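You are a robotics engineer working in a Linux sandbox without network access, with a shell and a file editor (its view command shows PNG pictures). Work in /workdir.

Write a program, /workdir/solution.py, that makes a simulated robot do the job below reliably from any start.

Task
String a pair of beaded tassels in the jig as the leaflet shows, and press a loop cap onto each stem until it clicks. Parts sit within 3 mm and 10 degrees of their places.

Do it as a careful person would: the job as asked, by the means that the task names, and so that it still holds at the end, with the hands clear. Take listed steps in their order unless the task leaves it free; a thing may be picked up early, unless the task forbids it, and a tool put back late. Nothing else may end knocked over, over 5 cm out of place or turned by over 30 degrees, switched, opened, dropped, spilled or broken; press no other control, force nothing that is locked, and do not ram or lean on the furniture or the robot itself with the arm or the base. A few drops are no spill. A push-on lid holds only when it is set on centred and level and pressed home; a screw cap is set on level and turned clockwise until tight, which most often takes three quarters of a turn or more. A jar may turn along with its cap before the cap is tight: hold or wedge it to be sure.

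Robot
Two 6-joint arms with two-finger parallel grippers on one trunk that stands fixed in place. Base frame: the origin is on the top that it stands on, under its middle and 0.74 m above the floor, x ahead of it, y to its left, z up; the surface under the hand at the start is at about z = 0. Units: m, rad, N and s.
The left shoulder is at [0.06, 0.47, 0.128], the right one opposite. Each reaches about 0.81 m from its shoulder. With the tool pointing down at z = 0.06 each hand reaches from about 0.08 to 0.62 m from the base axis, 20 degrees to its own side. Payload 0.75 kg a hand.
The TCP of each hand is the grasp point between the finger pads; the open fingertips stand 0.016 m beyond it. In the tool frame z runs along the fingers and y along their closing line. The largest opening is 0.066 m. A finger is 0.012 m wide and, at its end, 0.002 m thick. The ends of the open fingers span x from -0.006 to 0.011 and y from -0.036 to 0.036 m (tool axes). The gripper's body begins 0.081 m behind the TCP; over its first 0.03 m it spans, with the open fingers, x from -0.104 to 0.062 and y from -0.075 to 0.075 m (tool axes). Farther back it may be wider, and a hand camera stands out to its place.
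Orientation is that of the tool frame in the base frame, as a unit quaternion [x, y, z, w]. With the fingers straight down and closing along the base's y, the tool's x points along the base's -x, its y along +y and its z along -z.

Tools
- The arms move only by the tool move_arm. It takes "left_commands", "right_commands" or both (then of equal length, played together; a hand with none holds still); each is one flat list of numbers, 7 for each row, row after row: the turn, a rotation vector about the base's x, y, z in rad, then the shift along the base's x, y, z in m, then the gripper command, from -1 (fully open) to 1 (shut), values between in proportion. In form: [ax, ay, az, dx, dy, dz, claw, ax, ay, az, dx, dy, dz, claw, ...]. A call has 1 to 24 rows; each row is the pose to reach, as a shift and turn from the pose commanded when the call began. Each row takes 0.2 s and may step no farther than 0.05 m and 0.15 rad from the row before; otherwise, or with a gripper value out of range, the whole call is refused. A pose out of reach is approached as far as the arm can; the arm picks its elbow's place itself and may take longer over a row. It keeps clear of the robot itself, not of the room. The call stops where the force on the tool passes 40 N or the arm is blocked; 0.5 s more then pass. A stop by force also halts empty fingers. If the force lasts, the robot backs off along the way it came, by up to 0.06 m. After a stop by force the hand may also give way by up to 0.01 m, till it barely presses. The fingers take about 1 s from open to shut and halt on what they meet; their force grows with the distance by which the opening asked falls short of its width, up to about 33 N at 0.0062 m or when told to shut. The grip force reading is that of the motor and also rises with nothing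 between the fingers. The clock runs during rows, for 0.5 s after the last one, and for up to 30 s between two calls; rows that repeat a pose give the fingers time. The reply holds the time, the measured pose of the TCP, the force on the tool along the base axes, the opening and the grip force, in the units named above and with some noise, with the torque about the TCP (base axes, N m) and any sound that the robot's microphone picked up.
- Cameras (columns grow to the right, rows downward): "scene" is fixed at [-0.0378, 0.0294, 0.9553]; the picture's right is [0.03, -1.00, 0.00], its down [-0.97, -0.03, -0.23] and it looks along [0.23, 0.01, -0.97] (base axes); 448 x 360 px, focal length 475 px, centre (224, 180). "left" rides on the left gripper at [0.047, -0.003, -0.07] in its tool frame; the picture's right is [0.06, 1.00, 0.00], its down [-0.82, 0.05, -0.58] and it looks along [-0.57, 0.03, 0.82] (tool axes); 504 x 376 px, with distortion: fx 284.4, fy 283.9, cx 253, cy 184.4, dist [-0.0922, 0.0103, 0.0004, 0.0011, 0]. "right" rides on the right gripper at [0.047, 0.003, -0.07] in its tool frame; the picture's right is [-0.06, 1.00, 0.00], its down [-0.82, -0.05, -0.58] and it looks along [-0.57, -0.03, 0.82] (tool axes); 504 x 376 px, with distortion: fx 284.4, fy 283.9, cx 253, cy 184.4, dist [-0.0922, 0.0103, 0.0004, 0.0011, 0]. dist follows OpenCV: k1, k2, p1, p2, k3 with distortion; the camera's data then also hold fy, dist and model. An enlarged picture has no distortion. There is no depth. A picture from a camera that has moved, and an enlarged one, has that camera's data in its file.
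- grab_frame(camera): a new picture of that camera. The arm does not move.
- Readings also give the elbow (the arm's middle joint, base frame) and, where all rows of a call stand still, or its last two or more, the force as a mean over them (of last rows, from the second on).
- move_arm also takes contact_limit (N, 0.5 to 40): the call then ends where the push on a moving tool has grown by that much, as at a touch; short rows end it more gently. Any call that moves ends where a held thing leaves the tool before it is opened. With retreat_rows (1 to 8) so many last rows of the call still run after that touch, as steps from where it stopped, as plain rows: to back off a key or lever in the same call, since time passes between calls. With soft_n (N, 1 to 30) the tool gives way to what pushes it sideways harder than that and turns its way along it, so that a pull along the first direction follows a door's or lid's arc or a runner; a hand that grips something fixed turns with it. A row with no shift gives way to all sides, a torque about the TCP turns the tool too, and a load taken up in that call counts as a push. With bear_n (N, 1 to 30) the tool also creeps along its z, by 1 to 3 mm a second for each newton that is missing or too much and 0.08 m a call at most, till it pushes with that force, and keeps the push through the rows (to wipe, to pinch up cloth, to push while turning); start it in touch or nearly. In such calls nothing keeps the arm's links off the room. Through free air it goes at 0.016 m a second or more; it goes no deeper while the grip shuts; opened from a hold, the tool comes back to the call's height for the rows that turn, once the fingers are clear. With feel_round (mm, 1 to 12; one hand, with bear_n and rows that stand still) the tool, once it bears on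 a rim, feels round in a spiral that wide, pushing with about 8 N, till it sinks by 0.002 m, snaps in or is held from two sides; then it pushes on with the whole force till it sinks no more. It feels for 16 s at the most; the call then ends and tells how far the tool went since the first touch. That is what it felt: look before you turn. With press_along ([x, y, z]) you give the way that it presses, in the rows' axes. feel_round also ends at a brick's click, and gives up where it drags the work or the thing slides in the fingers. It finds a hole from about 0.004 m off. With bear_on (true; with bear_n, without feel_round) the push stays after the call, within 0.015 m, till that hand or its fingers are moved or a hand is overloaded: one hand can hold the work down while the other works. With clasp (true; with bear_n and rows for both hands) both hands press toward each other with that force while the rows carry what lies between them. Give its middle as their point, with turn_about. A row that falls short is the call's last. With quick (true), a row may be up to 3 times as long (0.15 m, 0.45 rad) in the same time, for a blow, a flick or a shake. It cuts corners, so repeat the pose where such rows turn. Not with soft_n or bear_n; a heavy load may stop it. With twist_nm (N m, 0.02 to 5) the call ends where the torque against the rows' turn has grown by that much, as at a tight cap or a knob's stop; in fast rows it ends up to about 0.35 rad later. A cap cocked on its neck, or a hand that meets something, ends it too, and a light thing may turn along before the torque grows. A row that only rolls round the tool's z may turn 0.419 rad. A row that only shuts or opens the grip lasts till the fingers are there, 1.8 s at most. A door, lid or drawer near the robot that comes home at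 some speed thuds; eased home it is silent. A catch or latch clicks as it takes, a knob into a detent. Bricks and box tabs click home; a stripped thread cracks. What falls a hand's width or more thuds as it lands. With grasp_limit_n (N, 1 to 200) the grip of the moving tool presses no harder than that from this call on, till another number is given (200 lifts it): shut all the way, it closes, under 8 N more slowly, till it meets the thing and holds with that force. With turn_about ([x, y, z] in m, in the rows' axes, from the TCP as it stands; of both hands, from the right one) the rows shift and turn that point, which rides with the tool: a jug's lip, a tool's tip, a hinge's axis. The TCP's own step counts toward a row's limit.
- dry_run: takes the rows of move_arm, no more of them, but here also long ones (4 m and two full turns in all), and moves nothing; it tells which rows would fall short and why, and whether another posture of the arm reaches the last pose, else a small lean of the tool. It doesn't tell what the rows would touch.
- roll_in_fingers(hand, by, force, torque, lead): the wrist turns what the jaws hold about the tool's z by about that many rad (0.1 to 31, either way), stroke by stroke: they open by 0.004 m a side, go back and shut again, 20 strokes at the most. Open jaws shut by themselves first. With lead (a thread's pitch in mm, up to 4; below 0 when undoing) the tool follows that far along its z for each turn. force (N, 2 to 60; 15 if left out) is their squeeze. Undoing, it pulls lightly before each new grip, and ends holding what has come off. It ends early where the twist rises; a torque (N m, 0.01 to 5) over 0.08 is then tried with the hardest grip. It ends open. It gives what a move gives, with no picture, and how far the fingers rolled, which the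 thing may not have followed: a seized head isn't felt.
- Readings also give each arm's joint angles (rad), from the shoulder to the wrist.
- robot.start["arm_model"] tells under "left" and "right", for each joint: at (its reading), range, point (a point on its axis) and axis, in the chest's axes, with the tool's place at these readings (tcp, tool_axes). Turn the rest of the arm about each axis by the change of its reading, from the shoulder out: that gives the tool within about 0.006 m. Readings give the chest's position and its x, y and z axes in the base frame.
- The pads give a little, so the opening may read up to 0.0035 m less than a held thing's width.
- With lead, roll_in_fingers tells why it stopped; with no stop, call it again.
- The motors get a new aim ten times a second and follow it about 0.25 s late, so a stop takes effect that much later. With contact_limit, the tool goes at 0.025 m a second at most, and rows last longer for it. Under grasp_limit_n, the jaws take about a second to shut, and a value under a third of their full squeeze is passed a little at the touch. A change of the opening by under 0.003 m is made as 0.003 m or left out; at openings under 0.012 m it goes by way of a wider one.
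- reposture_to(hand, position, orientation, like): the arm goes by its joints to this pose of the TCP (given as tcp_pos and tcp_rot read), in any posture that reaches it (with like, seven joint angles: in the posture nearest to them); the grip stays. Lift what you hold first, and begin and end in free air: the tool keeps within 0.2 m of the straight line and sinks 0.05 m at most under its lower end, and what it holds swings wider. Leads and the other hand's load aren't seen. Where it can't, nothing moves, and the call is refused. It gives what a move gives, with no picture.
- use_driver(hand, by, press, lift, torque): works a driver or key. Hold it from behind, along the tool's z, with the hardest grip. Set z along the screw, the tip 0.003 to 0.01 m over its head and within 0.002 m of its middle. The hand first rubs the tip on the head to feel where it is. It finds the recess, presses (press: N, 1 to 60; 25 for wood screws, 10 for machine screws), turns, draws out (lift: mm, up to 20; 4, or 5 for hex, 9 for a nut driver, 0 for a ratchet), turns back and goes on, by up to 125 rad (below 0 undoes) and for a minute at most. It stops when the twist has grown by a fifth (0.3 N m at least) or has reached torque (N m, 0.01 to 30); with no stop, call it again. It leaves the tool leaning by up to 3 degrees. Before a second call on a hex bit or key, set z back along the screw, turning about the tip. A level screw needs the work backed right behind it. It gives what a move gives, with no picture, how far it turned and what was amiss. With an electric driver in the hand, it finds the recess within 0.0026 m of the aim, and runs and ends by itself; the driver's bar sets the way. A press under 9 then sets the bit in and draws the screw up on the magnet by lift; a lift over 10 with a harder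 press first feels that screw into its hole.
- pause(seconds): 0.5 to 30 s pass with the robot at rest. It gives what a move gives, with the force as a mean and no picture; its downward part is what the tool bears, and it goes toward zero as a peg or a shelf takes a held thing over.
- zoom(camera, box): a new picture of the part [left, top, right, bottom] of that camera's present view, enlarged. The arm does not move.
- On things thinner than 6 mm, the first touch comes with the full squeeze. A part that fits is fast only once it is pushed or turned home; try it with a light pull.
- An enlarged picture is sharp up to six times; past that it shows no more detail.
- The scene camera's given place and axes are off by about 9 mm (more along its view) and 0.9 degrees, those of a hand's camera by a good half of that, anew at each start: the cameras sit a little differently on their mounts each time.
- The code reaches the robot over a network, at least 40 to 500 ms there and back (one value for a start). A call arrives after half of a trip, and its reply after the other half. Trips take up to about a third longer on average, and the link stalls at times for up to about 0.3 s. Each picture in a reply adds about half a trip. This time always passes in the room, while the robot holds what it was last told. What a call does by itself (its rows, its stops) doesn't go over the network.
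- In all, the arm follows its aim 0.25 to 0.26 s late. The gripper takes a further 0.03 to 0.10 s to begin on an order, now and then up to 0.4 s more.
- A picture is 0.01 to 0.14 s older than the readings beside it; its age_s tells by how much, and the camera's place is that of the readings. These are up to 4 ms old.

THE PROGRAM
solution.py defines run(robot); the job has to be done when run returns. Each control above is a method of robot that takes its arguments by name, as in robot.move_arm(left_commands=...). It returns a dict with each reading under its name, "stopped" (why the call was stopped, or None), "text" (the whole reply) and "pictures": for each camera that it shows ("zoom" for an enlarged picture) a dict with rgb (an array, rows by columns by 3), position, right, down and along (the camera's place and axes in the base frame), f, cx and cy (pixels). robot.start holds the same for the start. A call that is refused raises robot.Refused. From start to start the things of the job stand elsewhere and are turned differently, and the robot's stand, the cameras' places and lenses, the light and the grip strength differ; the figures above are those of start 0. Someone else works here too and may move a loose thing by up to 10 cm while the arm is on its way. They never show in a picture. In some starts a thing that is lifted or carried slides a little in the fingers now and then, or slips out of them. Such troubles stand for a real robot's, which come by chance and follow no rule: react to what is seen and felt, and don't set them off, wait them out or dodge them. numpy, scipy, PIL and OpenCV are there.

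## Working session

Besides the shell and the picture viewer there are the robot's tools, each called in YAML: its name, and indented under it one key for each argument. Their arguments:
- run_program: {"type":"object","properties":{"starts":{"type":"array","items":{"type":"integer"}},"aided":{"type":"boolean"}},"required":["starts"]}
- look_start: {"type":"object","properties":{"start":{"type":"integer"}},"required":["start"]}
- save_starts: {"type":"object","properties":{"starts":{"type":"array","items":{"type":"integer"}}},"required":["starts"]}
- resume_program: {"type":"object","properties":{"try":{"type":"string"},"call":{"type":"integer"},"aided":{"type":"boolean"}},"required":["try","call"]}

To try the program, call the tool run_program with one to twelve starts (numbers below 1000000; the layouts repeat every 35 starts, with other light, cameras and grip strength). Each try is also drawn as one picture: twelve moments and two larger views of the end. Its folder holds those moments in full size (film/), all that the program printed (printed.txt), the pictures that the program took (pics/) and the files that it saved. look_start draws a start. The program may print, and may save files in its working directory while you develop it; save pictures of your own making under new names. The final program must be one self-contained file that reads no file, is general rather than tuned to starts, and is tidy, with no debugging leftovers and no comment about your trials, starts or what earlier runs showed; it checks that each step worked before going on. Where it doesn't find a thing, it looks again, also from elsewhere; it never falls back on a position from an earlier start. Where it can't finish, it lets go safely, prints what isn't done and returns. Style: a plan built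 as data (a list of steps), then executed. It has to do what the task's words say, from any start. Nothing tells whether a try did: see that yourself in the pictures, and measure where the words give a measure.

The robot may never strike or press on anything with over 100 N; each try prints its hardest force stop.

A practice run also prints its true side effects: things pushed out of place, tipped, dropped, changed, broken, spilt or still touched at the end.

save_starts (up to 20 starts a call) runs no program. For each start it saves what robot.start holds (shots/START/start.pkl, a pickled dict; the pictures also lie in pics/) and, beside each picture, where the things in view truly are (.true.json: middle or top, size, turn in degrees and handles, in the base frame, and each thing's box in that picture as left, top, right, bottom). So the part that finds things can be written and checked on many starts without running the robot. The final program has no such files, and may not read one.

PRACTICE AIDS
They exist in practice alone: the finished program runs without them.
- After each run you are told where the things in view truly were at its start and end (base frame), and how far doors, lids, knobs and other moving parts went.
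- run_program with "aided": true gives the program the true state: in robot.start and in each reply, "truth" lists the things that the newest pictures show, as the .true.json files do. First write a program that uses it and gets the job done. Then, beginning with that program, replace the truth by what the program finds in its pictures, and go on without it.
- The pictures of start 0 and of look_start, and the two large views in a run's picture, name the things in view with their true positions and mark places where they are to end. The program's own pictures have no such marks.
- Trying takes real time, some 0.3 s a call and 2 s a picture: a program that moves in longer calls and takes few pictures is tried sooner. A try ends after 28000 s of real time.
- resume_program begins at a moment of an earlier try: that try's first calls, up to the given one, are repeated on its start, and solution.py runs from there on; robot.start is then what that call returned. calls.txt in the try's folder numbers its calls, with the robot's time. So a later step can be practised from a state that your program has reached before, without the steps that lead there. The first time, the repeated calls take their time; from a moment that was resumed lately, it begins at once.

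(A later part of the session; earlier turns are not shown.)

```bash
cd /workdir && cat src/e_room.py src/e_stock.py
```

```text
# ---------------------------------------------------------------- keeping clear

def finger_spheres():
    rows = []
    for back in (1, 5, 11, 19, 30, 46, 66, 82):
        radius = min(0.75 + 0.21 * back, 14)
        rows += [(x, radius, 15.8 - back, radius + 0.08 * back)
                 for x in np.linspace(-1 - 0.41 * back + radius, 8.7 + 0.3 * back - radius, 3)]
    return np.array(rows) * MM


# Spheres (x, y, z, radius) that cover the hand in the tool's axes, each with a margin.
FINGER_SPHERES = finger_spheres()
BODY_SPHERES = np.array([(x, y, -90, 22) for x in (-10, 10) for y in (-62, -32, 0, 32, 62)]
                        + [(53, 0, -86, 24), (36, 0, -104, 28), (-70, 0, -118, 34), (-102, 0, -118, 36)]
                        + [(0, 0, z, 52) for z in (-130, -165, -200)]) * MM
# Upright cylinders (x, y, radius, top): the robot's mast and the arms' feet.
ROBOT_COLUMNS = [(0.01, 0, 0.06, 1.0), (0.06, 0.47, 0.092, 0.2), (0.06, -0.47, 0.092, 0.2),
                 (0.06, 0.47, 0.11, 0.025), (0.06, -0.47, 0.11, 0.025)]
CLUTTER_HEIGHT = 40 * MM


def hand_spheres(opening):
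    fingers = [(FINGER_SPHERES + [0, opening / 2, 0, 0]) * [1, side, 1, 1] for side in (-1, 1)]
    return np.vstack([*fingers, BODY_SPHERES])


class Obstacles:
    """What an arm has to keep clear of at one moment."""

    def __init__(self, room, arm, columns):
        self.room, self.kinematics, self.snags = room, arm.kinematics, arm.snags
        self.boxes, self.columns = room.boxes(), np.array(columns, np.float32)

    def distance(self, points):
        x, y, z = np.moveaxis(points.astype(np.float32)[..., None], -2, 0)
        aside = np.hypot(x - self.columns[:, 0], y - self.columns[:, 1]) - self.columns[:, 2]
        above = z - self.columns[:, 3]
        least = (np.hypot(np.maximum(aside, 0), np.maximum(above, 0)) + np.minimum(np.maximum(aside, above), 0)).min(-1)
        clutter = np.hypot(self.room.overview.at(self.room.clutter, points), np.maximum(z[..., 0] - CLUTTER_HEIGHT, 0))
        return np.min([least, clutter, z[..., 0]] + [box_distance(box, points) for box in self.boxes], 0)

    def clearance(self, q, spheres):
        """For each posture, the least gap round the hand's spheres and the forearm; none near a snag."""
        chain = self.kinematics.chain(q)
        hand = chain.tcp[:, None] + spheres[:, :3] @ chain.tool.transpose(0, 2, 1)
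        forearm = np.linspace(chain.wrist, chain.elbow, 6, axis=1)[:, 1:]
        gaps = self.distance(np.concatenate([hand, forearm], 1)) - np.r_[spheres[:, 3], [0.055] * 5]
        return np.min([gaps.min(1)] + [0.06 * (norm(q - snag) - 0.3) for snag in self.snags], 0)

    def strain(self, q):
        """A cost that grows near the ends of the joints' useful ranges, and is endless beyond them."""
        lowest = np.maximum(self.kinematics.limits[:, 0] + 0.08, [-2, -9, 0.62, -9, 0.25, -9])
        spare = np.minimum(q - lowest, np.minimum(self.kinematics.limits[:, 1] - 0.06, [2, 9, 9, 9, 9, 9]) - q)
        return np.where(spare.min(-1) > 0, np.sum((0.12 / (np.abs(spare) + 0.04)) ** 2, -1), np.inf)

    def route(self, start, goal, spheres, margin=20 * MM):
        """Postures by which to reach a goal: the shortest clear way through some raised postures."""
        ends, chance = self.kinematics.chain(np.array([start, goal])), np.random.default_rng(0)
        posts = [np.array([start, goal])]
        between = start + np.linspace(0, 1, 5)[:, None] * (goal - start)
        for rise, stray in ((0.01, 0.03), (0.025, 0.08), (0.04, 0.2), (0.07, 0.2), (0.11, 0.2), (0.18, 0.2)):
            for strayed in (between, *between + stray * chance.normal(size=(4, 5, 6)) * [1, 1, 1, 1.5, 1.5, 2]):
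                chain = self.kinematics.chain(strayed)
                posts.append(self.kinematics.posture(chain.tcp + UP * rise, chain.tool))
        posts = np.vstack(posts)
        gaps = self.clearance(posts, spheres)

        def is_clear(q, gap):
            away = norm(self.kinematics.chain(q).tcp[:, None] - ends.tcp)
            return gap > np.minimum(margin, (gaps[:2] - MM + margin * away / 0.12).min(1))

        posts = posts[(np.arange(len(posts)) < 2) | np.isfinite(self.strain(posts)) & is_clear(posts, gaps)]
        tcp = self.kinematics.chain(posts).tcp
        lengths = np.hypot(norm(tcp[:, None] - tcp), 0.25 * norm(posts[:, None] - posts)) + 0.01
        checked = set()
        while True:
            before, path = dijkstra(lengths, indices=1, return_predecessors=True)[1], [0]
            while path[-1] > 1 or len(path) == 1:
                path.append(before[path[-1]])
            if path[-1] < 0:
                if margin > 4 * MM:
                    return self.route(start, goal, spheres, margin / 2)
                raise Trouble("there is no clear way")
            for a, b in set(zip(path, path[1:])) - checked:
                q = np.linspace(posts[a], posts[b], 2 + int(lengths[a, b] / 0.008))
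                checked.add((a, b))
                if not is_clear(q, self.clearance(q, spheres)).all():
                    lengths[a, b] = lengths[b, a] = np.inf
                    break
            else:
                return list(posts[path[1:]])


# ---------------------------------------------------------------- the room and its parts

# Poses of the left hand (x, y, z, yaw, pitch, roll) that the right hand mirrors.
READY, PARKED = (0.25, 0.22, 0.26, 0, 0, 0), (0.28, 0.48, 0.27, -30, 10, 0)
SURVEY = [(0.23, 0.14, 0.24, 70, 35, 5), (0.22, 0.36, 0.24, 60, 35, -25), (0.14, 0.22, 0.24, 20, 30, 0),
          (0.14, 0.16, 0.23, -20, -15, -10), (0.33, 0.18, 0.24, -40, -5, -5), (0.22, 0.25, 0.23, -50, -35, 0),
          (0.19, 0.36, 0.24, -60, 5, 0), (0.31, 0.35, 0.24, -80, 25, 10), (0.33, 0.22, 0.24, -100, 30, 20),
          (0.25, 0.38, 0.24, -130, 35, 0), (0.23, 0.15, 0.24, -170, 35, 10), (0.24, 0.24, 0.24, -190, 30, 0)]
SURVEY_VARIANTS = [(0, 0, 0, 0, 0, 0), (0, 0.02, 0.015, 12, 0, 0), (0, 0.01, 0.03, -10, 5, 0)]


def mirrored(arm, place):
    x, y, z, yaw, pitch, roll = place
    return Pose(np.array([x, y * arm.side, z]), tool_axes(yaw * arm.side * DEG, pitch * DEG, roll * arm.side * DEG))


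def survey(arms, variant):
    """Views of the whole table from both hands, which stay above all that stands on it."""
    def go(place):
        follow_together({arm: [arm.kinematics.posture(*mirrored(arm, place))] for arm in arms})

    views = []
    go(READY)
    for place in SURVEY:
        go(np.add(place, SURVEY_VARIANTS[variant % len(SURVEY_VARIANTS)]))
        views += [arm.look() for arm in arms]
    go(READY)
    go(PARKED)
    return views


def fit_part(kind, guesses, patches, **options):
    """The best fit from some guesses; for a loop cap, with the turn of its loop."""
    if kind.shape is not CAP:
        return best_fit(kind.shape, guesses, patches, **options)
    looped = []
    for body in (fit(CAP, guess, patches, **options) for guess in guesses):
        around = [patch(view, body.position, LOOPED_CAP.extent + 3 * MM, view.held) for view in patches]
        looped += search(LOOPED_CAP, around, body.axes @ about(2, np.arange(0, 180, 12) * DEG), [0, 0, 0], 1)
    return best_fit(LOOPED_CAP, looped, patches, **options)


def fit_resting(kind, views, ground, count, earlier=(), reach=7 * MM):
    """A kind's best pose near a point of the ground: upright, or with its axis in one of count directions."""
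    others, play, options = directions(count, 0 if kind.two_ended else -1), 15 * DEG, {}
    if kind.shape is TASSEL:
        others, play = about(2, np.arange(0, 360, 6) * DEG) @ about(1, 91 * DEG), 3 * DEG
        options = {"widths": (3, 2, 1.5, 1, 0.7, 0.5, 0.4)}
    patches, fits = [patch(view, ground + UP * kind.foot, kind.span + reach + 3 * MM) for view in views], []
    for orientations, depth, play in ((np.eye(3)[None], 0, 2 * DEG), (others, 3 * MM * (len(views) > 1), play)):
        offsets = np.outer(-(orientations[:, 2] @ kind.shape.points.T).min(1) - kind.foot, UP)
        guesses = search(kind.shape, patches, orientations, [reach, reach, depth], 2 + count // 100, offsets)
        if kind.two_ended and orientations is others:
            guesses += [*earlier, *search_rims(kind.shape, best_fit(kind.shape, guesses, patches), patches)]
        if kind.shape is CAP and orientations is others:
            guesses += [Pose(guess.position, guess.axes @ about(0, np.pi)) for guess in guesses[:2]]
        found = fit_part(kind, guesses, patches, leeway=([4 * MM, 4 * MM, 1.5 * MM], play), **options)
        aloft = found.position[2] + (kind.shape.points @ found.axes[2]).min() - ground[2]
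        fits.append(found._replace(evidence=found.evidence - 3 * max(abs(aloft) / MM - 5, 0)))
    return fits[1] if fits[1].evidence > fits[0].evidence + 3 * len(views) else fits[0]


class Part:
    """Something loose: the kinds that it may be, each with its best pose, and the close views of it."""

    def __init__(self, fits, surety):
        self.surety, self.views, self.known, self.failures = surety, [], False, 0
        # Where it lies from the nearest pin, and which way a silk ball's flat underside is known to face.
        self.off_pin, self.underside = X, 0 * X
        self.weigh(fits)

    def weigh(self, fits):
        self.fits = fits
        self.assume(max(fits, key=lambda kind: fits[kind].evidence))

    def assume(self, kind):
        self.kind, self.pose = kind, Pose(*self.fits[kind][:2])

    def doubt(self, kind):
        """A cost for taking it to be of a kind."""
        if kind not in self.fits:
            return np.inf
        behind = max(found.score for found in self.fits.values()) - self.fits[kind].score
        return 12 * behind - 4 * np.log(self.surety) + 2 * self.failures

    def prising(self):
        """The turn that rolls a bead off a pin which is wedged in its side; zero if none is."""
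        wedged = self.kind.two_ended and 5.5 * MM < norm(self.off_pin) < self.kind.width / 2 - 1.2 * MM
        return np.cross(UP, unit(self.off_pin)) * 30 * DEG * wedged

    def columns(self):
        """Upright cylinders (x, y, radius, top) that hold it."""
        if self.kind.shape is TASSEL:
            along, radii = np.array([[-19, 0, 20, *range(40, 134, 10)], [14, 13, 13] + [5] * 10]) * MM
            x, y, z = (self.pose.position + along[:, None] * self.pose.axes[:, 2]).T
            return list(zip(x, y, radii, z + radii))
        points, (x, y, z) = self.kind.shape.points @ self.pose.axes.T, self.pose.position
        columns = [(x, y, norm(points[:, :2]).max(), z + points[:, 2].max())]
        if self.kind.shape is CAP:
            x, y, z = self.pose.position + self.pose.axes[:, 2] * LOOP_HEIGHT
            columns.append((x, y, 5 * MM, z + 5 * MM))
        return columns


HOVER = 3 * MM


class Stem:
    """A socket of the jig and what is strung in it."""

    def __init__(self, arm, socket):
        self.arm, self.strung = arm, []
        self.place(socket)

    def place(self, socket):
        self.socket, self.tip = socket, socket + UP * (TASSEL_LENGTH - SOCKET_DEPTH)

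    def bare(self):
        """The length of stem above the last part."""
        return TASSEL_LENGTH - sum(kind.rise for kind in self.strung)

    def top(self):
        """Where the last part's origin rests."""
        kind = self.strung[-1]
        return self.tip + UP * (kind.foot - (CAP_DEPTH if kind.shape is CAP else self.bare() + kind.rise))

    def stations(self, kind, gap=6 * MM):
        """Where the next part's origin is just before it goes on, and where it is let go."""
        if kind.shape is TASSEL:
            return [self.socket + UP * (kind.foot + HOVER + 2 * MM), self.socket + UP * (kind.foot - SOCKET_DEPTH + MM)]
        depth = CAP_DEPTH if kind.shape is CAP else min(self.bare() - gap, 45 * MM)
        return [self.tip + UP * (kind.foot + HOVER), self.tip + UP * (kind.foot - depth)]

    def columns(self):
        x, y, z = self.tip
        columns = [(x, y, 3 * MM, z)] if self.strung else []
        for kind, top in zip(self.strung, z - TASSEL_LENGTH + np.cumsum([kind.rise for kind in self.strung])):
            columns.append((x, y, kind.shape.radius, top + (26 * MM if kind.shape is CAP else 0)))
        return columns


class Room:
    """The table and what is on it."""

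    def __init__(self, arms, views, features):
        self.arms, self.parts, self.blanks, self.surveys, self.fruitless = arms, [], [], 0, 0
        self.overview = Overview(views, 14 * MM, 1.5 * MM)
        self.jig, self.leaflet = find_jig(views), find_leaflet(features, self.overview)
        self.boards = find_boards(views)
        self.clutter = find_clutter(self.overview, self.boxes())
        sockets = self.sockets_near([arm.kinematics.shoulder for arm in arms])
        self.stems = [Stem(arm, socket) for arm, socket in zip(arms, sockets)]
        self.find_parts(views)
        self.fixtures = ROBOT_COLUMNS + [(*part.pose.position[:2], 19 * MM, PIN_TOP + MM) for part in self.parts
                                         if part.kind.shape is TASSEL]

    def update(self, views):
        """Takes in a new survey."""
        self.fruitless += 1
        with contextlib.suppress(Trouble):
            self.jig = find_jig(views)
        self.boards = max(find_boards(views), self.boards, key=len)
        for stem, socket in zip(self.stems, self.sockets_near([stem.socket for stem in self.stems])):
            if norm(socket - stem.socket) > 4 * MM:
                stem.place(socket)
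        self.find_parts(views)

    def pins(self):
        """The tops of the boards' pins."""
        pattern = grid([-1, 0, 1], [-1, 0, 1], [0]) * PIN_PITCH
        feet = np.reshape([board.position + pattern @ board.axes.T for board in self.boards], (-1, 3))
        return feet * [1, 1, 0] + UP * PIN_TOP

    def sockets(self):
        return self.jig.position * [1, 1, 0] + UP * JIG_SIZE[2] + np.outer([1, -1], self.lengthwise()) * SOCKET_OFFSET

    def sockets_near(self, points):
        """The sockets in the order that brings them nearest to two points."""
        return min([self.sockets(), self.sockets()[::-1]], key=lambda pair: sum(norm(pair - points) ** 4))

    def has_clicked(self, stem):
        return any(norm(place - stem.tip) < 45 * MM for arm in self.arms for place in arm.clicks)

    def lengthwise(self):
        return unit(self.jig.axes[:, 0] * [1, 1, 0])

    def boxes(self):
        return [self.leaflet, solid(self.jig, JIG_SIZE), *(solid(board, BOARD_SIZE) for board in self.boards)]

    def obstacles(self, arm, without=()):
        """All but some parts or stems, with the other arm parked."""
        things = [thing for thing in self.parts + self.stems if thing not in without]
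        columns = self.fixtures + [(PARKED[0], -arm.side * PARKED[1], 0.11, 0.6)]
        columns += [(x, y, 2.5 * MM, z) for x, y, z in self.pins()]
        return Obstacles(self, arm, columns + [column for thing in things for column in thing.columns()])

    def ground(self, point):
        """The point of the table, a board or the jig under another; at an edge, one between their heights."""
        around = point * [1, 1, 0] + 6 * MM * heading(np.arange(6))
        tops = [(box_distance(box, around) < 0) * (box.position[2] + box.half[2]) for box in self.boxes()[1:]]
        return np.r_[point[:2], np.max(tops, 0).mean()]

    def sightings(self, views):
        """Rows of a colour, a point where something small of that colour shows, and how clearly."""
        for z, on_jig in ((11 * MM, False), (JIG_SIZE[2] + 8 * MM, True)):
            overview = Overview(views, z, 1.2 * MM)
            cells = overview.ground
            area = (box_distance(self.boxes()[1], cells * [1, 1, 0]) < 0) == on_jig
            area &= (cells[..., 0] > 0) & (np.abs(cells[..., 1]) < 0.52)
            area &= (self.overview.at(self.clutter, cells) > 9 * MM) & (box_distance(self.leaflet, cells) > -4 * MM)
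            for x, y, radius in [column[:3] for column in ROBOT_COLUMNS] + [(*s[:2], 22 * MM) for s in self.sockets()]:
                area &= norm(cells[..., :2] - [x, y]) > radius
            maps = {colour: cv2.GaussianBlur(np.float32(mask), (0, 0), 4) * 1.8
                    for colour, mask in colour_masks(overview.tint).items()}
            maps["plain"] = overview.glints() / 2
            for colour, image in maps.items():
                for cell in map(tuple, overview.peaks(image, 0.5, 14 * MM)):
                    if area[cell]:
                        yield colour, cells[cell], min(image[cell], 1)

    def find_parts(self, views):
        parts, self.parts, self.stale = [], [], False
        self.surveys += 1
        for colour, point, clearness in self.sightings(views):
            near = best_views(views, point + 12 * MM * heading(np.arange(6)), 4)
            if near:
                fits = {kind: fit_resting(kind, near, self.ground(point), 40)
                        for kind in KINDS.values() if kind.colour == colour}
                score = max(found.score for found in fits.values())
                parts.append(Part(fits, clearness * np.clip(score / 0.4, 0.1, 1)))
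                parts[-1].failures = 3 * sum(norm((point - blank)[:2]) < 8 * MM for blank in self.blanks)
        for part in sorted(parts, key=lambda part: -part.surety):
            if part.surety > 0.3 and all(norm((part.pose.position - other.pose.position)[:2]) > 11 * MM
                                         for other in self.parts):
                part.off_pin = min((part.pose.position - self.pins()) * [1, 1, 0], key=norm, default=X)
                self.parts.append(part)
        DEV('stock', self)  # dev

    def likeliest(self, kind, arm):
        """The part that is best taken for a kind by an arm, or None."""
        def cost(part):
            place = part.pose.position
            astray = min(box_distance(box, place) for box in self.boxes()[1:])
            return part.doubt(kind) + (astray / 0.08) ** 2 - 2 * np.tanh(place[1] * arm.side / 0.1) - part.known

        return min((part for part in self.parts if cost(part) < 16), key=cost, default=None)
```

```bash
cd /workdir && cat src/g_look.py src/h_skills.py
```

```text
# ---------------------------------------------------------------- going about and looking closely

# The least share of a shape's edges that shows a thing: beyond doubt, where it is sought, where it was just put.
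CLEAR, SEEN, GLIMPSED = 0.52, 0.36, 0.22
# How far from where one arm has seen a thing the other may see it.
SEARCH_REACH = 12 * MM


def go(room, arm, goal, pace=1.0):
    """Takes an arm to a pose by a clear way, stopping at each corner; after a halt, by another way."""
    def attempt():
        for post in room.obstacles(arm).route(arm.q, arm.kinematics.posture(*goal), arm.spheres()):
            arm.follow([post], pace)

    try:
        attempt()
    except Halt:
        attempt()


def is_parked(arm):
    return norm(arm.pose().position - mirrored(arm, PARKED).position) < 0.04


def park(room, arm):
    if not is_parked(arm):
        go(room, arm, mirrored(arm, PARKED))


def travel(room, arm, goal, pace=1.0):
    """Takes an arm to a pose, once the other arm is out of the way."""
    for other in room.arms:
        if other is not arm:
            park(room, other)
    go(room, arm, goal, pace)


def take_stock(room):
    for arm in room.arms:
        park(room, arm)
        arm.jaws = WIDEST
    room.update(survey(room.arms, room.surveys))


def whole(kind):
    return LOOPED_CAP if kind.shape is CAP else kind.shape


def examine(room, arm, part):
    """Looks at a part from where the arm is; tells whether it is there."""
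    place, sought = part.pose.position, part.kind
    view = arm.look() if part.kind.shape is TASSEL else arm.zoom(place, 24 * MM)
    part.views = [other for other in part.views[-2:] if other.kinematics is arm.kinematics] + [view]
    if not part.known:
        part.weigh({kind: fit_resting(kind, part.views, room.ground(place), 300, [earlier])
                    for kind, earlier in part.fits.items()})
    shape, patches = whole(part.kind), [patch(view, part.pose.position, part.kind.span + 7 * MM)]
    guesses = search(shape, patches, [part.pose.axes], [4 * MM, 4 * MM, 0], 1)
    found = best_fit(shape, guesses, patches, leeway=([3 * MM, 3 * MM, 0.7 * MM], 2 * DEG))
    DEV('examine', shape, found, view, Pose(place, part.pose.axes), part, colour_at(view, arm.grey, found.position, shape.radius))  # dev
    if found.score < SEEN or colour_at(view, arm.grey, found.position, shape.radius) != part.kind.colour:
        return False
    stands = angle_between(found.axes[:, 2], UP) < 7 * DEG
    if stands:
        found = found._replace(axes=swing(found.axes[:, 2], UP) @ found.axes)
    apart = max(angle_between(other.position - place, view.position - place) for other in part.views)
    if part.known or stands and part.kind is sought or apart > 20 * DEG:
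        part.known, part.surety = True, 1.0
        part.weigh({part.kind: found})
        if shape is BALL and shows_flat(view, found):
            part.underside = found.axes[:, 2]
            DEV('flat', part.underside)  # dev
    return True


def leading_end(kind, pose):
    return pose.position - pose.axes[:, 2] * kind.foot


def examine_load(arm):
    """Measures how the part lies in the fingers."""
    kind, held = arm.load
    if is_hidden(kind, held):
        return
    radius = 36 * MM if kind.shape is TASSEL else kind.span + 6 * MM
    view = arm.zoom(within(arm.pose(), held).position, radius).in_tool()
    patches = [patch(view, held.position, radius + 4 * MM, held=kind.shape is not TASSEL)]
    options = {"leeway": ([2 * MM, 0.5 * MM, MM], 4 * DEG), "pivot": kind.hold}
    if kind.shape is TASSEL:
        options["leeway"] = [1.5 * MM, 0.3 * MM, MM], [0.7 * DEG, 3 * DEG, DEG]
        guesses = [Pose(held.position + X * shift + (held.axes - axes)[:, 2] * kind.hold, axes)
                   for shift in (-2 * MM, 2 * MM) for axes in about(1, np.arange(-14, 15, 2) * DEG) @ held.axes]
    else:
        guesses = search(kind.shape, patches, held.axes @ directions(120, 0.3), [5 * MM, MM, 3 * MM], 3)
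    if kind.two_ended:
        guesses += search_rims(kind.shape, best_fit(kind.shape, guesses, patches, **options), patches)
    found, other = fit(whole(kind), held, patches, **options), fit_part(kind, guesses, patches, **options)
    if other.evidence > found.evidence + 2 + min(angle_between(other.axes[:, 2], held.axes[:, 2]) / (5 * DEG), 3):
        found = other
    DEV('held', whole(kind), found, view, held)  # dev
    shows = found.score > (SEEN + GLIMPSED) / 2
    if kind.shape is TASSEL:
        shows = colour_at(view, arm.grey, found.position + found.axes[:, 2] * 25 * MM, 16 * MM) == kind.colour
    if not shows:
        raise Trouble(f"the {kind.name} does not lie in the fingers as it should")
    arm.load = kind, Pose(*found[:2])


def find_upright(arm, shape, place, reach, colour=None, least=SEEN):
    """Looks for an upright shape near a place whose height is about known; gives the fit or None."""
    view = arm.zoom(place, min(shape.extent, shape.radius + 6 * MM) + reach + 4 * MM)
    patches = [patch(view, place, shape.extent + reach + 5 * MM)]
    level_view = angle_between(view.position - place, UP) > 50 * DEG
    turns, cells = (np.arange(0, 180, 15) * DEG, 1 + (reach > 5 * MM)) if shape is LOOPED_CAP else ([0], 3)
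    middles = (np.arange(cells) * 2 + 1 - cells) * reach / cells
    cell = [reach / cells, reach / cells, 3 * MM * level_view]
    guesses = [search(shape, patches, [about(2, turned)], cell, 1, [x, y, 0])[0]
               for turned, x, y in grid(turns, middles, middles)]
    found = best_fit(shape, guesses, patches, widths=(0.6, 0.4, 0.3, 0.25, 0.25),
                     leeway=([3 * MM, 3 * MM, (0.3 + level_view) * MM], np.multiply([1.5, 1.5, 10], DEG)))
    DEV('target', shape, found, view, Pose(place, np.eye(3)), None, colour_at(view, arm.grey, found.position, shape.radius))  # dev
    if found.score > least and colour in (None, colour_at(view, arm.grey, found.position, shape.radius)):
        return found
    return None


def locate(room, arm, hover, shape, place):
    """Carries the load round a target till two sights of it cross; gives that point."""
    sights, lines = [stem.socket + UP * 30 * MM - place for stem in room.stems if stem.strung], []
    for least in (CLEAR, CLEAR, CLEAR, SEEN, SEEN, SEEN):
        travel(room, arm, lookout(arm, room.obstacles(arm), hover, place, shape.radius + 7 * MM, sights))
        found, camera = find_upright(arm, shape, place, SEARCH_REACH, least=least), arm.sight(arm.q).position
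        sights.append(place - camera)
        if found:
            ray = unit(found.position - camera)
            lines.append(np.c_[np.eye(3), found.position] - np.outer(ray, np.r_[ray, ray @ found.position]))
            for other in lines[:-1]:
                rows = np.vstack([other, lines[-1], 0.2 * np.r_[UP, place[2]]])
                point, misfit = np.linalg.lstsq(rows[:, :3], rows[:, 3], rcond=None)[:2]
                DEV('crossing', point * 1e3, np.sqrt(misfit) * 1e3)  # dev
                if misfit[0] < MM ** 2:
                    return point
    room.stale = True
    raise Trouble("the stem or its socket is not to be seen")


def find_topmost(room, arm, stem, least=SEEN):
    """Looks, from several sides if need be, for a stem's last part in its place; gives the fit or None."""
    kind, shunned = stem.strung[-1], None
    shape, place, colour = whole(kind), stem.top(), kind.colour
    if kind.shape is TASSEL:
        shape, place, colour, least = rod(12 * MM), stem.tip, None, SEEN
    for reach in (5 * MM, SEARCH_REACH, SEARCH_REACH):
        if shunned is not None or not arm.sight(arm.q).shows(place + shape.radius * heading(np.arange(6))).all():
            travel(room, arm, viewpoint(arm, room.obstacles(arm), place, shunned))
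        found = find_upright(arm, shape, place, reach, colour, least)
        if found:
            return found
        shunned = arm.sight(arm.q).position
    return None


# ---------------------------------------------------------------- picking up and putting down

GRIP_FORCE, PRISING_FORCE, PAD_GIVE = 28, 26, 1.6 * MM
BETWEEN_ARMS = 0.2 * X
Pick = namedtuple("Pick", "arm grasp direct cost")


def choose_pick(room, stem, part, detours):
    """The best way to take a part: by either arm, perhaps brushing other beads, perhaps only to set it down anew."""
    beads = [other for other in room.parts if other.kind.shape is not TASSEL]
    looker = next((arm for arm in room.arms if part.views and part.views[-1].kinematics is arm.kinematics), stem.arm)
    ways = [(4 * (arm is not looker) + 20 * brushing + 14 * (1 + detours) * (not direct), arm, brushing, direct)
            for arm in room.arms for brushing in (False, True) for direct in (True, False)]
    best = Pick(looker, None, False, np.inf)
    for penalty, arm, brushing, direct in sorted(ways, key=lambda way: way[0])[:None if part.known else 2]:
        if best.cost < penalty + 5:
            break
        costs = ((PITCHES - np.clip(PITCHES, *LEANS)) / (20 * DEG)) ** 2
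        if direct:
            costs = pitch_costs(room.obstacles(arm, [stem, part]), part.kind, stem.stations(part.kind))
        near = arm.pose().axes if part.views and arm is looker else None
        grasp = best_grasp(room.obstacles(arm, [part] + beads * brushing), part, costs, near)
        if grasp and grasp.cost + penalty < best.cost:
            best = Pick(arm, grasp, direct, grasp.cost + penalty)
    DEV('pick', part, best)  # dev
    return best


def is_above(arm, grasp):
    here = arm.pose()
    off = arm.miss(shifted(grasp.tool, grasp.way), PAD_SPOTS[1])
    return norm(off[:2]) < 10 * MM and abs(off[2]) < 15 * MM and norm(turn_of(here.axes @ grasp.tool.axes.T)) < 20 * DEG


def descend(arm, tool, way):
    """Brings the open fingers to a pose along a way, and exactly so at its end."""
    arm.settle(shifted(tool, way - 13 * MM * unit(way)), PAD_SPOTS[1], [2 * MM, 2 * MM, 5 * MM], tries=2)
    sag = arm.sag
    arm.settle(tool, PAD_SPOTS[1], [1.5 * MM, 1.5 * MM, MM], 0.15, 3)
    if arm.support > TOUCH:
        arm.sag = sag
        arm.lift(MM, 0.15)


def prise(arm, twist):
    """Rolls the held bead off a pin, bearing on it so that the board stays down."""
    here, foot, depth = arm.pose(), leading_end(arm.load[0], within(arm.pose(), arm.load[1])), 6 * MM
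    for share in np.r_[0, np.linspace(0, 1, 8)]:
        arm.glide(shifted(rolled(here, foot, share * twist), -UP * depth), 0.3)
        depth = min(depth + 0.25 * MM * (PRISING_FORCE - arm.support), 18 * MM)


def feels_like(kind, opening):
    """Tells whether shut jaws stand as wide as a kind is, and no nearer to the width of another of its colour."""
    misfits = {other: abs(other.width - PAD_GIVE - opening) for other in KINDS.values() if other.colour == kind.colour}
    return opening > 0.6 * MM and misfits[kind] == min(misfits.values()) < 3 * MM


def grip(room, arm, part, grasp):
    """Takes a part from above it and lifts it; tells whether the jaws found it."""
    kind, arm.jaws = part.kind, grasp.jaws
    descend(arm, grasp.tool, grasp.way)
    DEV('grasp', arm, grasp)  # dev
    arm.set_jaws(0, grasp_limit_n=GRIP_FORCE)
    DEV('shut', arm)  # dev
    if feels_like(kind, arm.opening):
        room.parts.remove(part)
        arm.load = kind, within(inverse(arm.pose()), Pose(part.pose.position, part.pose.axes))
        if arm.load[1].axes[:, 2] @ grasp.held.axes[:, 2] < 0:
            arm.load = kind, Pose(arm.load[1].position, arm.load[1].axes @ about(0, np.pi))
        if part.prising().any():
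            prise(arm, part.prising())
    else:
        arm.set_jaws(grasp.jaws)
        part.views, part.known, part.failures = [], False, part.failures + 1
    arm.lift(norm(grasp.way), 0.4)
    return arm.load is not None


def put_down(room, arm, near):
    """Sets the load on a free spot of the table."""
    goal = resting_place(arm, room.obstacles(arm), near)
    travel(room, arm, shifted(goal, UP * APPROACH))
    descend(arm, goal, UP * APPROACH)
    kind, held = arm.load
    part, arm.load = Part({kind: Fit(*within(arm.pose(), held), 1, 1)}, 1.0), None
    part.underside = -part.pose.axes[:, 2] * (kind.shape is BALL)
    room.parts.append(part)
    arm.set_jaws(max(kind.width + 10 * MM, 16 * MM))
    arm.lift(APPROACH)
    DEV('put down', kind.name, part.pose.position * 1e3, angle_between(part.pose.axes[:, 2], UP) / DEG)  # dev


def empty_hands(room):
    for arm in room.arms:
        if arm.is_holding():
            put_down(room, arm, arm.pose().position)
        arm.load = None


def fetch(room, stem, kind):
    """Gets a part of a kind into a hand that can string it, and returns that arm."""
    empty_hands(room)
    detours = 0
    for _ in range(24):
        part = room.likeliest(kind, stem.arm)
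        if room.stale or part is None:
            if room.fruitless >= len(SURVEY_VARIANTS):
                break
            take_stock(room)
            continue
        part.assume(kind)
        part.underside = part.underside * (detours < 2 and part.failures < 3)
        arm, grasp, direct, _ = choose_pick(room, stem, part, detours)
        if part.known and grasp is None:
            part.views, part.known, part.failures = [], False, part.failures + 3
        elif part.known and is_above(arm, grasp):
            if grip(room, arm, part, grasp):
                if direct:
                    room.fruitless = 0
                    return arm
                examine_load(arm)
                put_down(room, arm, BETWEEN_ARMS)
                detours += 1
        else:
            if grasp and (part.known or not part.views):
                arm.jaws, goal = grasp.jaws, shifted(grasp.tool, grasp.way)
            else:
                arm = arm if part.views else min(room.arms, key=lambda arm: -arm.side * part.pose.position[1])
                shunned = part.views[-1].position if part.views else None
                goal = viewpoint(arm, room.obstacles(arm), part.pose.position, shunned)
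            travel(room, arm, goal)
            if not examine(room, arm, part):
                room.parts.remove(part)
                room.blanks.append(part.pose.position)
                room.stale = part.surety > 0.7 and part.failures < 3
    raise Trouble(f"no {kind.name} could be found and taken")


# ---------------------------------------------------------------- stringing

# How far each try at threading aims aside: across the jaws' closing line and along it.
NUDGES = np.array([(0, 0), (0, 0), (-1, 0), (1, 0), (0, 1), (0, -1)]) * 1.6 * MM


def upright(arm, place):
    """The tool's pose, nearest to the present one, that has the held part upright at a place."""
    held, tool = arm.load[1], arm.pose().axes
    tool = swing(tool @ held.axes[:, 2], UP) @ tool
    return Pose(place - tool @ held.position, tool)


def load_stations(arm, stem):
    return stem.stations(arm.load[0], max(6 * MM, overhang(*arm.load) + 3 * MM))


def bring(room, arm, stem):
    """Carries the load near its target, and measures both."""
    examine_load(arm)
    kind, held = arm.load
    places = load_stations(arm, stem)
    tools = within(Pose(places[0], about(2, YAWS)), inverse(held))
    costs = deliveries(room.obstacles(arm, [stem]), kind, pick_row(held, None), places)[0]
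    costs += 0.15 * np.sum(np.square(arm.kinematics.posture(*tools) - arm.q), 1)
    hover = cheapest(tools, costs, f"no way to string the {kind.name} as it is held")
    if kind.shape is TASSEL:
        stem.place(np.r_[locate(room, arm, hover, SOCKET, stem.socket)[:2], JIG_SIZE[2]])
    else:
        stem.tip = locate(room, arm, hover, rod(min(stem.bare() - 2 * MM, 12 * MM)), stem.tip)


def is_astray(arm, place, lag):
    """Tells whether the load is seen tilted, or its leading end beside or above the place where it should be."""
    examine_load(arm)
    kind, pose = arm.load[0], within(arm.pose(), arm.load[1])
    off = leading_end(kind, pose) - place
    aside = norm(off[:2]) > (6 if kind.shape is TASSEL else 4) * MM
    return aside or off[2] > lag or angle_between(pose.axes[:, 2], UP) > 14 * DEG


def thread(room, arm, stem, nudge):
    """Lowers the load over the stem, or into the socket; if it meets a rim instead, lifts it again and says no."""
    travel(room, arm, upright(arm, load_stations(arm, stem)[0] + UP * 7 * MM), 0.5)
    examine_load(arm)
    (above, below), along = load_stations(arm, stem), unit(arm.pose().axes[:, 1] * [1, 1, 0])
    hover, end = upright(arm, above + nudge @ [np.cross(UP, along), along]), leading_end(*arm.load)
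    arm.settle(hover, end, [0.7 * MM, 0.7 * MM, 1.8 * MM], 0.15, 6)
    DEV('hover', arm, hover, end)  # dev
    first = HOVER + 9 * MM
    depths = np.unique(np.clip([0, 24 * MM, np.inf], first, max(above[2] - below[2], first)))
    for depth in depths:
        goal, lag = shifted(hover, -UP * depth), (5.3 if depth == first else 8) * MM
        halt = arm.glide(goal, 0.1)
        DEV('down', arm, goal, end)  # dev
        arm.check_load()
        blocked = halt or arm.miss(goal, end)[2] > lag
        if blocked or depth in depths[[0, -1]] and is_astray(arm, goal.position + goal.axes @ end, lag):
            arm.follow(arm.line(shifted(hover, UP * 14 * MM)), 0.3)
            return False
    return True


def withdraw(arm, stem, opening):
    """Opens the fingers and lifts them clear of a stem."""
    arm.load = None
    arm.set_jaws(opening)
    arm.lift(max(stem.tip[2] + 30 * MM - arm.pose().position[2], 30 * MM), 0.6)


def string(room, stem, kind):
    """Puts a tassel into its socket or a part onto its stem, and sees it in its place."""
    arm = fetch(room, stem, kind)
    for nudge in NUDGES:
        bring(room, arm, stem)
        if thread(room, arm, stem, nudge):
            withdraw(arm, stem, max(kind.width + 10 * MM, 16 * MM))
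            if not confirm(room, arm, stem, kind, GLIMPSED):
                raise Trouble(f"the {kind.name} does not show in its place")
            return
    raise Trouble(f"the {kind.name} does not go on")


def confirm(room, arm, stem, kind, least):
    """Counts a part as strung unless it is not to be seen in its place."""
    stem.strung.append(kind)
    found = None
    try:
        found = find_topmost(room, arm, stem, least)
        DEV('done', arm, stem)  # dev
    finally:
        placed = found is not None or kind.shape is CAP and room.has_clicked(stem)
        if not placed:
            stem.strung.pop()
            room.stale = True
    return placed
```

```bash
cd /workdir && cat src/j_job.py src/i_cap.py; sed -n 470,600p runs/037_start210/calls.txt | awk '{printf "%s:%s:%s ", $1,$2,$4}'; echo; ls runs/037_start210/pics | tail -130 | tr '\n' ' '
```

```text
# ---------------------------------------------------------------- the job

Step = namedtuple("Step", "action kind stem words")
STRINGING = ["tassel", "bell cap", "silk ball", "stone spacer", "drum bead", "stone spacer", "pearl"]
# Each step of the leaflet is done on both stems before the next; the arm that ends one begins the next.
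PLAN = [Step(string, KINDS[name], stem, f"set the {name} in place")
        for n, name in enumerate(STRINGING) for stem in ((1, 0) if n % 2 else (0, 1))]
PLAN += [Step(action, KINDS["loop cap"], stem, words) for stem in (1, 0)
         for action, words in ((string, "set the loop cap on"), (fasten, "turn the loop and press the cap home"))]


def get_bearings(arms):
    """Surveys the table, calibrates the arms on what they saw, and maps the room."""
    models, views = [arm.kinematics for arm in arms], []
    for variant in range(len(SURVEY_VARIANTS)):
        try:
            views += survey(arms, variant)
            features, agreeing = calibrate(models, views)
            DEV('cal', agreeing)  # dev
            if min(agreeing) < 100:
                raise Trouble("too little shows in several pictures at once")
            motion = level(models, views)
            return Room(arms, views, features @ turn(motion[:3]).T + motion[3:])
        except MISHAPS as trouble:
            print(f"Looking again: {trouble}.")
    raise Trouble("the table could not be made out")


def recover(room, stem, kind):
    """Frees the hands after a mishap; tells whether the part has got to its place all the same."""
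    placed = False
    for arm in room.arms:
        if is_parked(arm):
            continue
        arm.set_jaws(arm.jaws)
        at_stem = norm((arm.pose().position - stem.tip)[:2]) < 25 * MM
        rise = stem.tip[2] + (30 * MM if at_stem else 0) - arm.pose().position[2]
        if arm.is_holding():
            arm.lift(max(rise, APPROACH), 0.3)
            put_down(room, arm, arm.pose().position)
            continue
        lost, arm.load = arm.load is not None, None
        arm.set_jaws(max(arm.opening, 18 * MM, (kind.width + 10 * MM) * at_stem))
        arm.lift(max(rise, APPROACH))
        placed = lost and at_stem and confirm(room, arm, stem, kind, SEEN)
        room.stale |= lost and not placed
    return placed


def carry_out(room, step):
    """Does a step, with some more tries after mishaps; tells whether it is done."""
    stem = room.stems[step.stem]
    for _ in range(7):
        try:
            step.action(room, stem, step.kind)
            return True
        except MISHAPS as trouble:
            print(f"Trouble on the {stem.arm.hand} stem: {trouble}.")
            DEV('TROUBLE', trouble)  # dev
        for _ in range(3):
            with contextlib.suppress(*MISHAPS):
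                if recover(room, stem, step.kind):
                    return True
                break
    return False


def execute(room, plan):
    """Does the steps in their order, leaving a stem alone once one of its steps has failed; gives those not done."""
    undone = []
    for step in plan:
        DEV('STEP', room, step)  # dev
        if any(failed.stem == step.stem for failed in undone) or not carry_out(room, step):
            undone.append(step)
    with contextlib.suppress(*MISHAPS):
        empty_hands(room)
    for arm in room.arms:
        with contextlib.suppress(*MISHAPS):
            park(room, arm)
    return undone


def run(robot):
    try:
        room = get_bearings([Arm(robot, hand) for hand in HANDS])
    except Trouble as trouble:
        print(f"Nothing is done: {trouble}.")
        return
    undone = execute(room, PLAN)
    for step in undone:
        print(f"Not done on the {HANDS[step.stem]} stem: {step.words}.")
    if not undone:
        print("Both tassels are strung and both caps have clicked.")


# ---------------------------------------------------------------- the loop caps

# Where the middle of a cap's top lies when the fingertips, shut on its loop, bear on it.
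TIP_SPOT = np.array([4, 0, 15.7]) * MM
LOOP_JAWS, LOOP_TOLERANCE = 18 * MM, 8 * DEG
PRESS_FORCES = (8, 14, 19, 23, 26)


def loop_error(room, cap):
    """By how much a cap has to turn for its loop to run along the jig."""
    loop, wanted = cap.axes[:, 0], room.lengthwise()
    return (np.arctan2(np.cross(loop, wanted)[2], loop @ wanted) + np.pi / 2) % np.pi - np.pi / 2


def on_loop(cap, yaw, pitch):
    """The tool's pose with the fingertips on a cap's top."""
    axes = tool_axes(yaw, pitch)
    return Pose(cap.position + UP * KINDS["loop cap"].foot - axes @ TIP_SPOT, axes)


def choose_stroke(room, stem, cap, active):
    """An arm, a yaw to take the loop at, a yaw to turn it to, and a pitch; the turn is as complete as can be."""
    error, options = loop_error(room, cap), []
    first = np.arctan2(cap.axes[1, 0], cap.axes[0, 0])
    start, extra, share, pitch = grid([first, first + np.pi], [0, -np.pi * np.sign(error)], [1, 0.5],
                                      np.arange(-30, 31, 10) * DEG).T
    end = start + (error + extra) * share
    for arm in room.arms:
        stations = [shifted(on_loop(cap, start, pitch), UP * APPROACH)]
        stations += [on_loop(cap, yaw, pitch) for yaw in np.linspace(start, end, 6)]
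        costs = pose_costs(room.obstacles(arm, [stem]), stations, LOOP_JAWS, 2 * MM)
        costs += (pitch / (12 * DEG)) ** 2 + np.abs(end - start) + 30 * (share < 1) + 3 * (arm is not active)
        options.append((costs.min(), arm, *np.c_[start, end, pitch][costs.argmin()]))
    cost, *stroke = min(options, key=lambda option: option[0])
    if not np.isfinite(cost):
        raise Trouble("there is no way to the loop")
    return stroke


def press(room, arm, stem, goal):
    """Bears down on a cap ever harder till it clicks, and eases off."""
    for force in PRESS_FORCES:
        if room.has_clicked(stem) or arm.push(goal, TIP_SPOT, -UP * force):
            break
        DEV('down', arm, goal, TIP_SPOT)  # dev
    arm.glide(goal, 0.3)


def fasten(room, stem, kind):
    """Takes a cap by its loop, turns the loop along the jig and presses the cap home."""
    for _ in range(4):
        if stem.strung[-1] is not kind:
            string(room, stem, kind)
        arm = next((arm for arm in room.arms if not is_parked(arm)), stem.arm)
        cap = find_topmost(room, arm, stem)
        if cap is None:
            if not room.has_clicked(stem):
                stem.strung.pop()
                room.stale = True
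            raise Trouble("the loop cap does not show on its stem")
        if room.has_clicked(stem) and abs(loop_error(room, cap)) < LOOP_TOLERANCE:
            return
        arm, start, end, pitch = choose_stroke(room, stem, cap, arm)
        arm.jaws = LOOP_JAWS
        travel(room, arm, shifted(on_loop(cap, start, pitch), UP * APPROACH))
        cap = find_upright(arm, LOOPED_CAP, cap.position, SEARCH_REACH, kind.colour)
        if cap is None:
            raise Trouble("the loop cap does not show from above")
        stem.tip = np.r_[cap.position[:2], stem.tip[2]]
        descend(arm, shifted(on_loop(cap, start, pitch), UP * 2.5 * MM), UP * APPROACH)
        arm.set_jaws(0, grasp_limit_n=GRIP_FORCE)
        DEV('shut', arm)  # dev
        if arm.opening < 4 * MM:
            yaws = np.linspace(start, end, 2 + int(abs(end - start) / 0.15))
            arm.follow(list(arm.kinematics.posture(*on_loop(cap, yaws, pitch + 0 * yaws))), 0.5)
            DEV('hover', arm, on_loop(cap, end, pitch), TIP_SPOT)  # dev
            if not room.has_clicked(stem):
                press(room, arm, stem, on_loop(cap, end, pitch))
        withdraw(arm, stem, LOOP_JAWS)
    raise Trouble("the loop does not run along the jig" if room.has_clicked(stem) else "the loop cap did not click")
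470:778.9:move_arm 471:780.0:move_arm 472:780.2:zoom 473:782.4:move_arm 474:784.1:move_arm 475:785.2:move_arm 476:786.3:move_arm 477:787.5:move_arm 478:789.0:move_arm 479:789.2:zoom 480:793.7:move_arm 481:795.6:move_arm 482:796.7:move_arm 483:796.8:zoom 484:798.4:move_arm 485:799.6:move_arm 486:799.8:zoom 487:801.7:move_arm 488:801.9:zoom 489:803.8:move_arm 490:804.8:move_arm 491:805.9:move_arm 492:807.0:move_arm 493:808.6:move_arm 494:808.8:zoom 495:810.6:move_arm 496:811.8:move_arm 497:812.0:zoom 498:812.3:zoom 499:815.6:move_arm 500:820.1:move_arm 501:822.7:move_arm 502:822.9:zoom 503:824.7:move_arm 504:826.4:move_arm 505:827.6:move_arm 506:828.7:move_arm 507:830.1:move_arm 508:832.2:move_arm 509:833.3:move_arm 510:834.5:move_arm 511:835.6:move_arm 512:836.9:move_arm 513:837.0:zoom 514:842.0:move_arm 515:844.5:move_arm 516:847.9:move_arm 517:848.1:grab_frame 518:848.3:grab_frame 519:850.9:move_arm 520:851.1:grab_frame 521:851.3:grab_frame 522:854.1:move_arm 523:854.2:grab_frame 524:854.5:grab_frame 525:857.4:move_arm 526:857.6:grab_frame 527:857.9:grab_frame 528:860.0:move_arm 529:860.2:grab_frame 530:860.4:grab_frame 531:862.6:move_arm 532:862.7:grab_frame 533:863.0:grab_frame 534:865.3:move_arm 535:865.5:grab_frame 536:865.7:grab_frame 537:867.6:move_arm 538:867.8:grab_frame 539:868.1:grab_frame 540:869.8:move_arm 541:870.0:grab_frame 542:870.2:grab_frame 543:872.2:move_arm 544:872.4:grab_frame 545:872.6:grab_frame 546:874.9:move_arm 547:875.1:grab_frame 548:875.4:grab_frame 549:876.9:move_arm 550:877.1:grab_frame 551:877.3:grab_frame 552:882.9:move_arm 553:885.3:move_arm 554:917.8:move_arm 555:920.7:move_arm 556:920.8:grab_frame 557:921.1:grab_frame 558:923.7:move_arm 559:923.8:grab_frame 560:924.1:grab_frame 561:927.1:move_arm 562:927.2:grab_frame 563:927.5:grab_frame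 564:930.3:move_arm 565:930.5:grab_frame 566:930.8:grab_frame 567:932.9:move_arm 568:933.1:grab_frame 569:933.3:grab_frame 570:935.3:move_arm 571:935.4:grab_frame 572:935.7:grab_frame 573:937.9:move_arm 574:938.0:grab_frame 575:938.3:grab_frame 576:940.2:move_arm 577:940.4:grab_frame 578:940.7:grab_frame 579:942.4:move_arm 580:942.6:grab_frame 581:942.8:grab_frame 582:944.8:move_arm 583:944.9:grab_frame 584:945.1:grab_frame 585:947.5:move_arm 586:947.7:grab_frame 587:947.9:grab_frame 588:949.7:move_arm 589:949.8:grab_frame 590:950.1:grab_frame 591:955.6:move_arm 592:956.9:move_arm 593:959.4:move_arm 594:991.8:move_arm 595:994.9:move_arm 596:995.1:grab_frame 597:995.4:grab_frame 598:997.9:move_arm 599:998.1:grab_frame 600:998.3:grab_frame 
577_right.json 577_right.png 579_left.json 579_left.png 580_right.json 580_right.png 582_left.json 582_left.png 583_right.json 583_right.png 586_left.json 586_left.png 587_right.json 587_right.png 589_left.json 589_left.png 590_right.json 590_right.png 592_left.json 592_left.png 593_right.json 593_right.png 595_left.json 595_left.png 596_right.json 596_right.png 598_left.json 598_left.png 599_right.json 599_right.png 601_left.json 601_left.png 602_right.json 602_right.png 608_left.json 608_left.png 609_right.json 609_right.png 611_left.json 611_left.png 612_right.json 612_right.png 614_left.json 614_left.png 615_right.json 615_right.png 617_left.json 617_left.png 618_right.json 618_right.png 620_left.json 620_left.png 621_right.json 621_right.png 623_left.json 623_left.png 624_right.json 624_right.png 626_left.json 626_left.png 627_right.json 627_right.png 629_left.json 629_left.png 630_right.json 630_right.png 632_left.json 632_left.png 633_right.json 633_right.png 635_left.json 635_left.png 636_right.json 636_right.png 638_left.json 638_left.png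 639_right.json 639_right.png 641_left.json 641_left.png 642_right.json 642_right.png 649_left.json 649_left.png 650_right.json 650_right.png 652_left.json 652_left.png 653_right.json 653_right.png 655_left.json 655_left.png 656_right.json 656_right.png 658_left.json 658_left.png 659_right.json 659_right.png 661_left.json 661_left.png 662_right.json 662_right.png 664_left.json 664_left.png 665_right.json 665_right.png 667_left.json 667_left.png 668_right.json 668_right.png 670_left.json 670_left.png 671_right.json 671_right.png 673_left.json 673_left.png 674_right.json 674_right.png 676_left.json 676_left.png 677_right.json 677_right.png 679_left.json 679_left.png 680_right.json 680_right.png 682_left.json 682_left.png 683_right.json 683_right.png 
```

save_starts:
  starts: [210,216,221]

```text
shots/210: start.pkl, pics/000_scene.true.json, pics/000_right.true.json, pics/000_left.true.json
shots/216: start.pkl, pics/000_scene.true.json, pics/000_right.true.json, pics/000_left.true.json
shots/221: start.pkl, pics/000_scene.true.json, pics/000_right.true.json, pics/000_left.true.json
```

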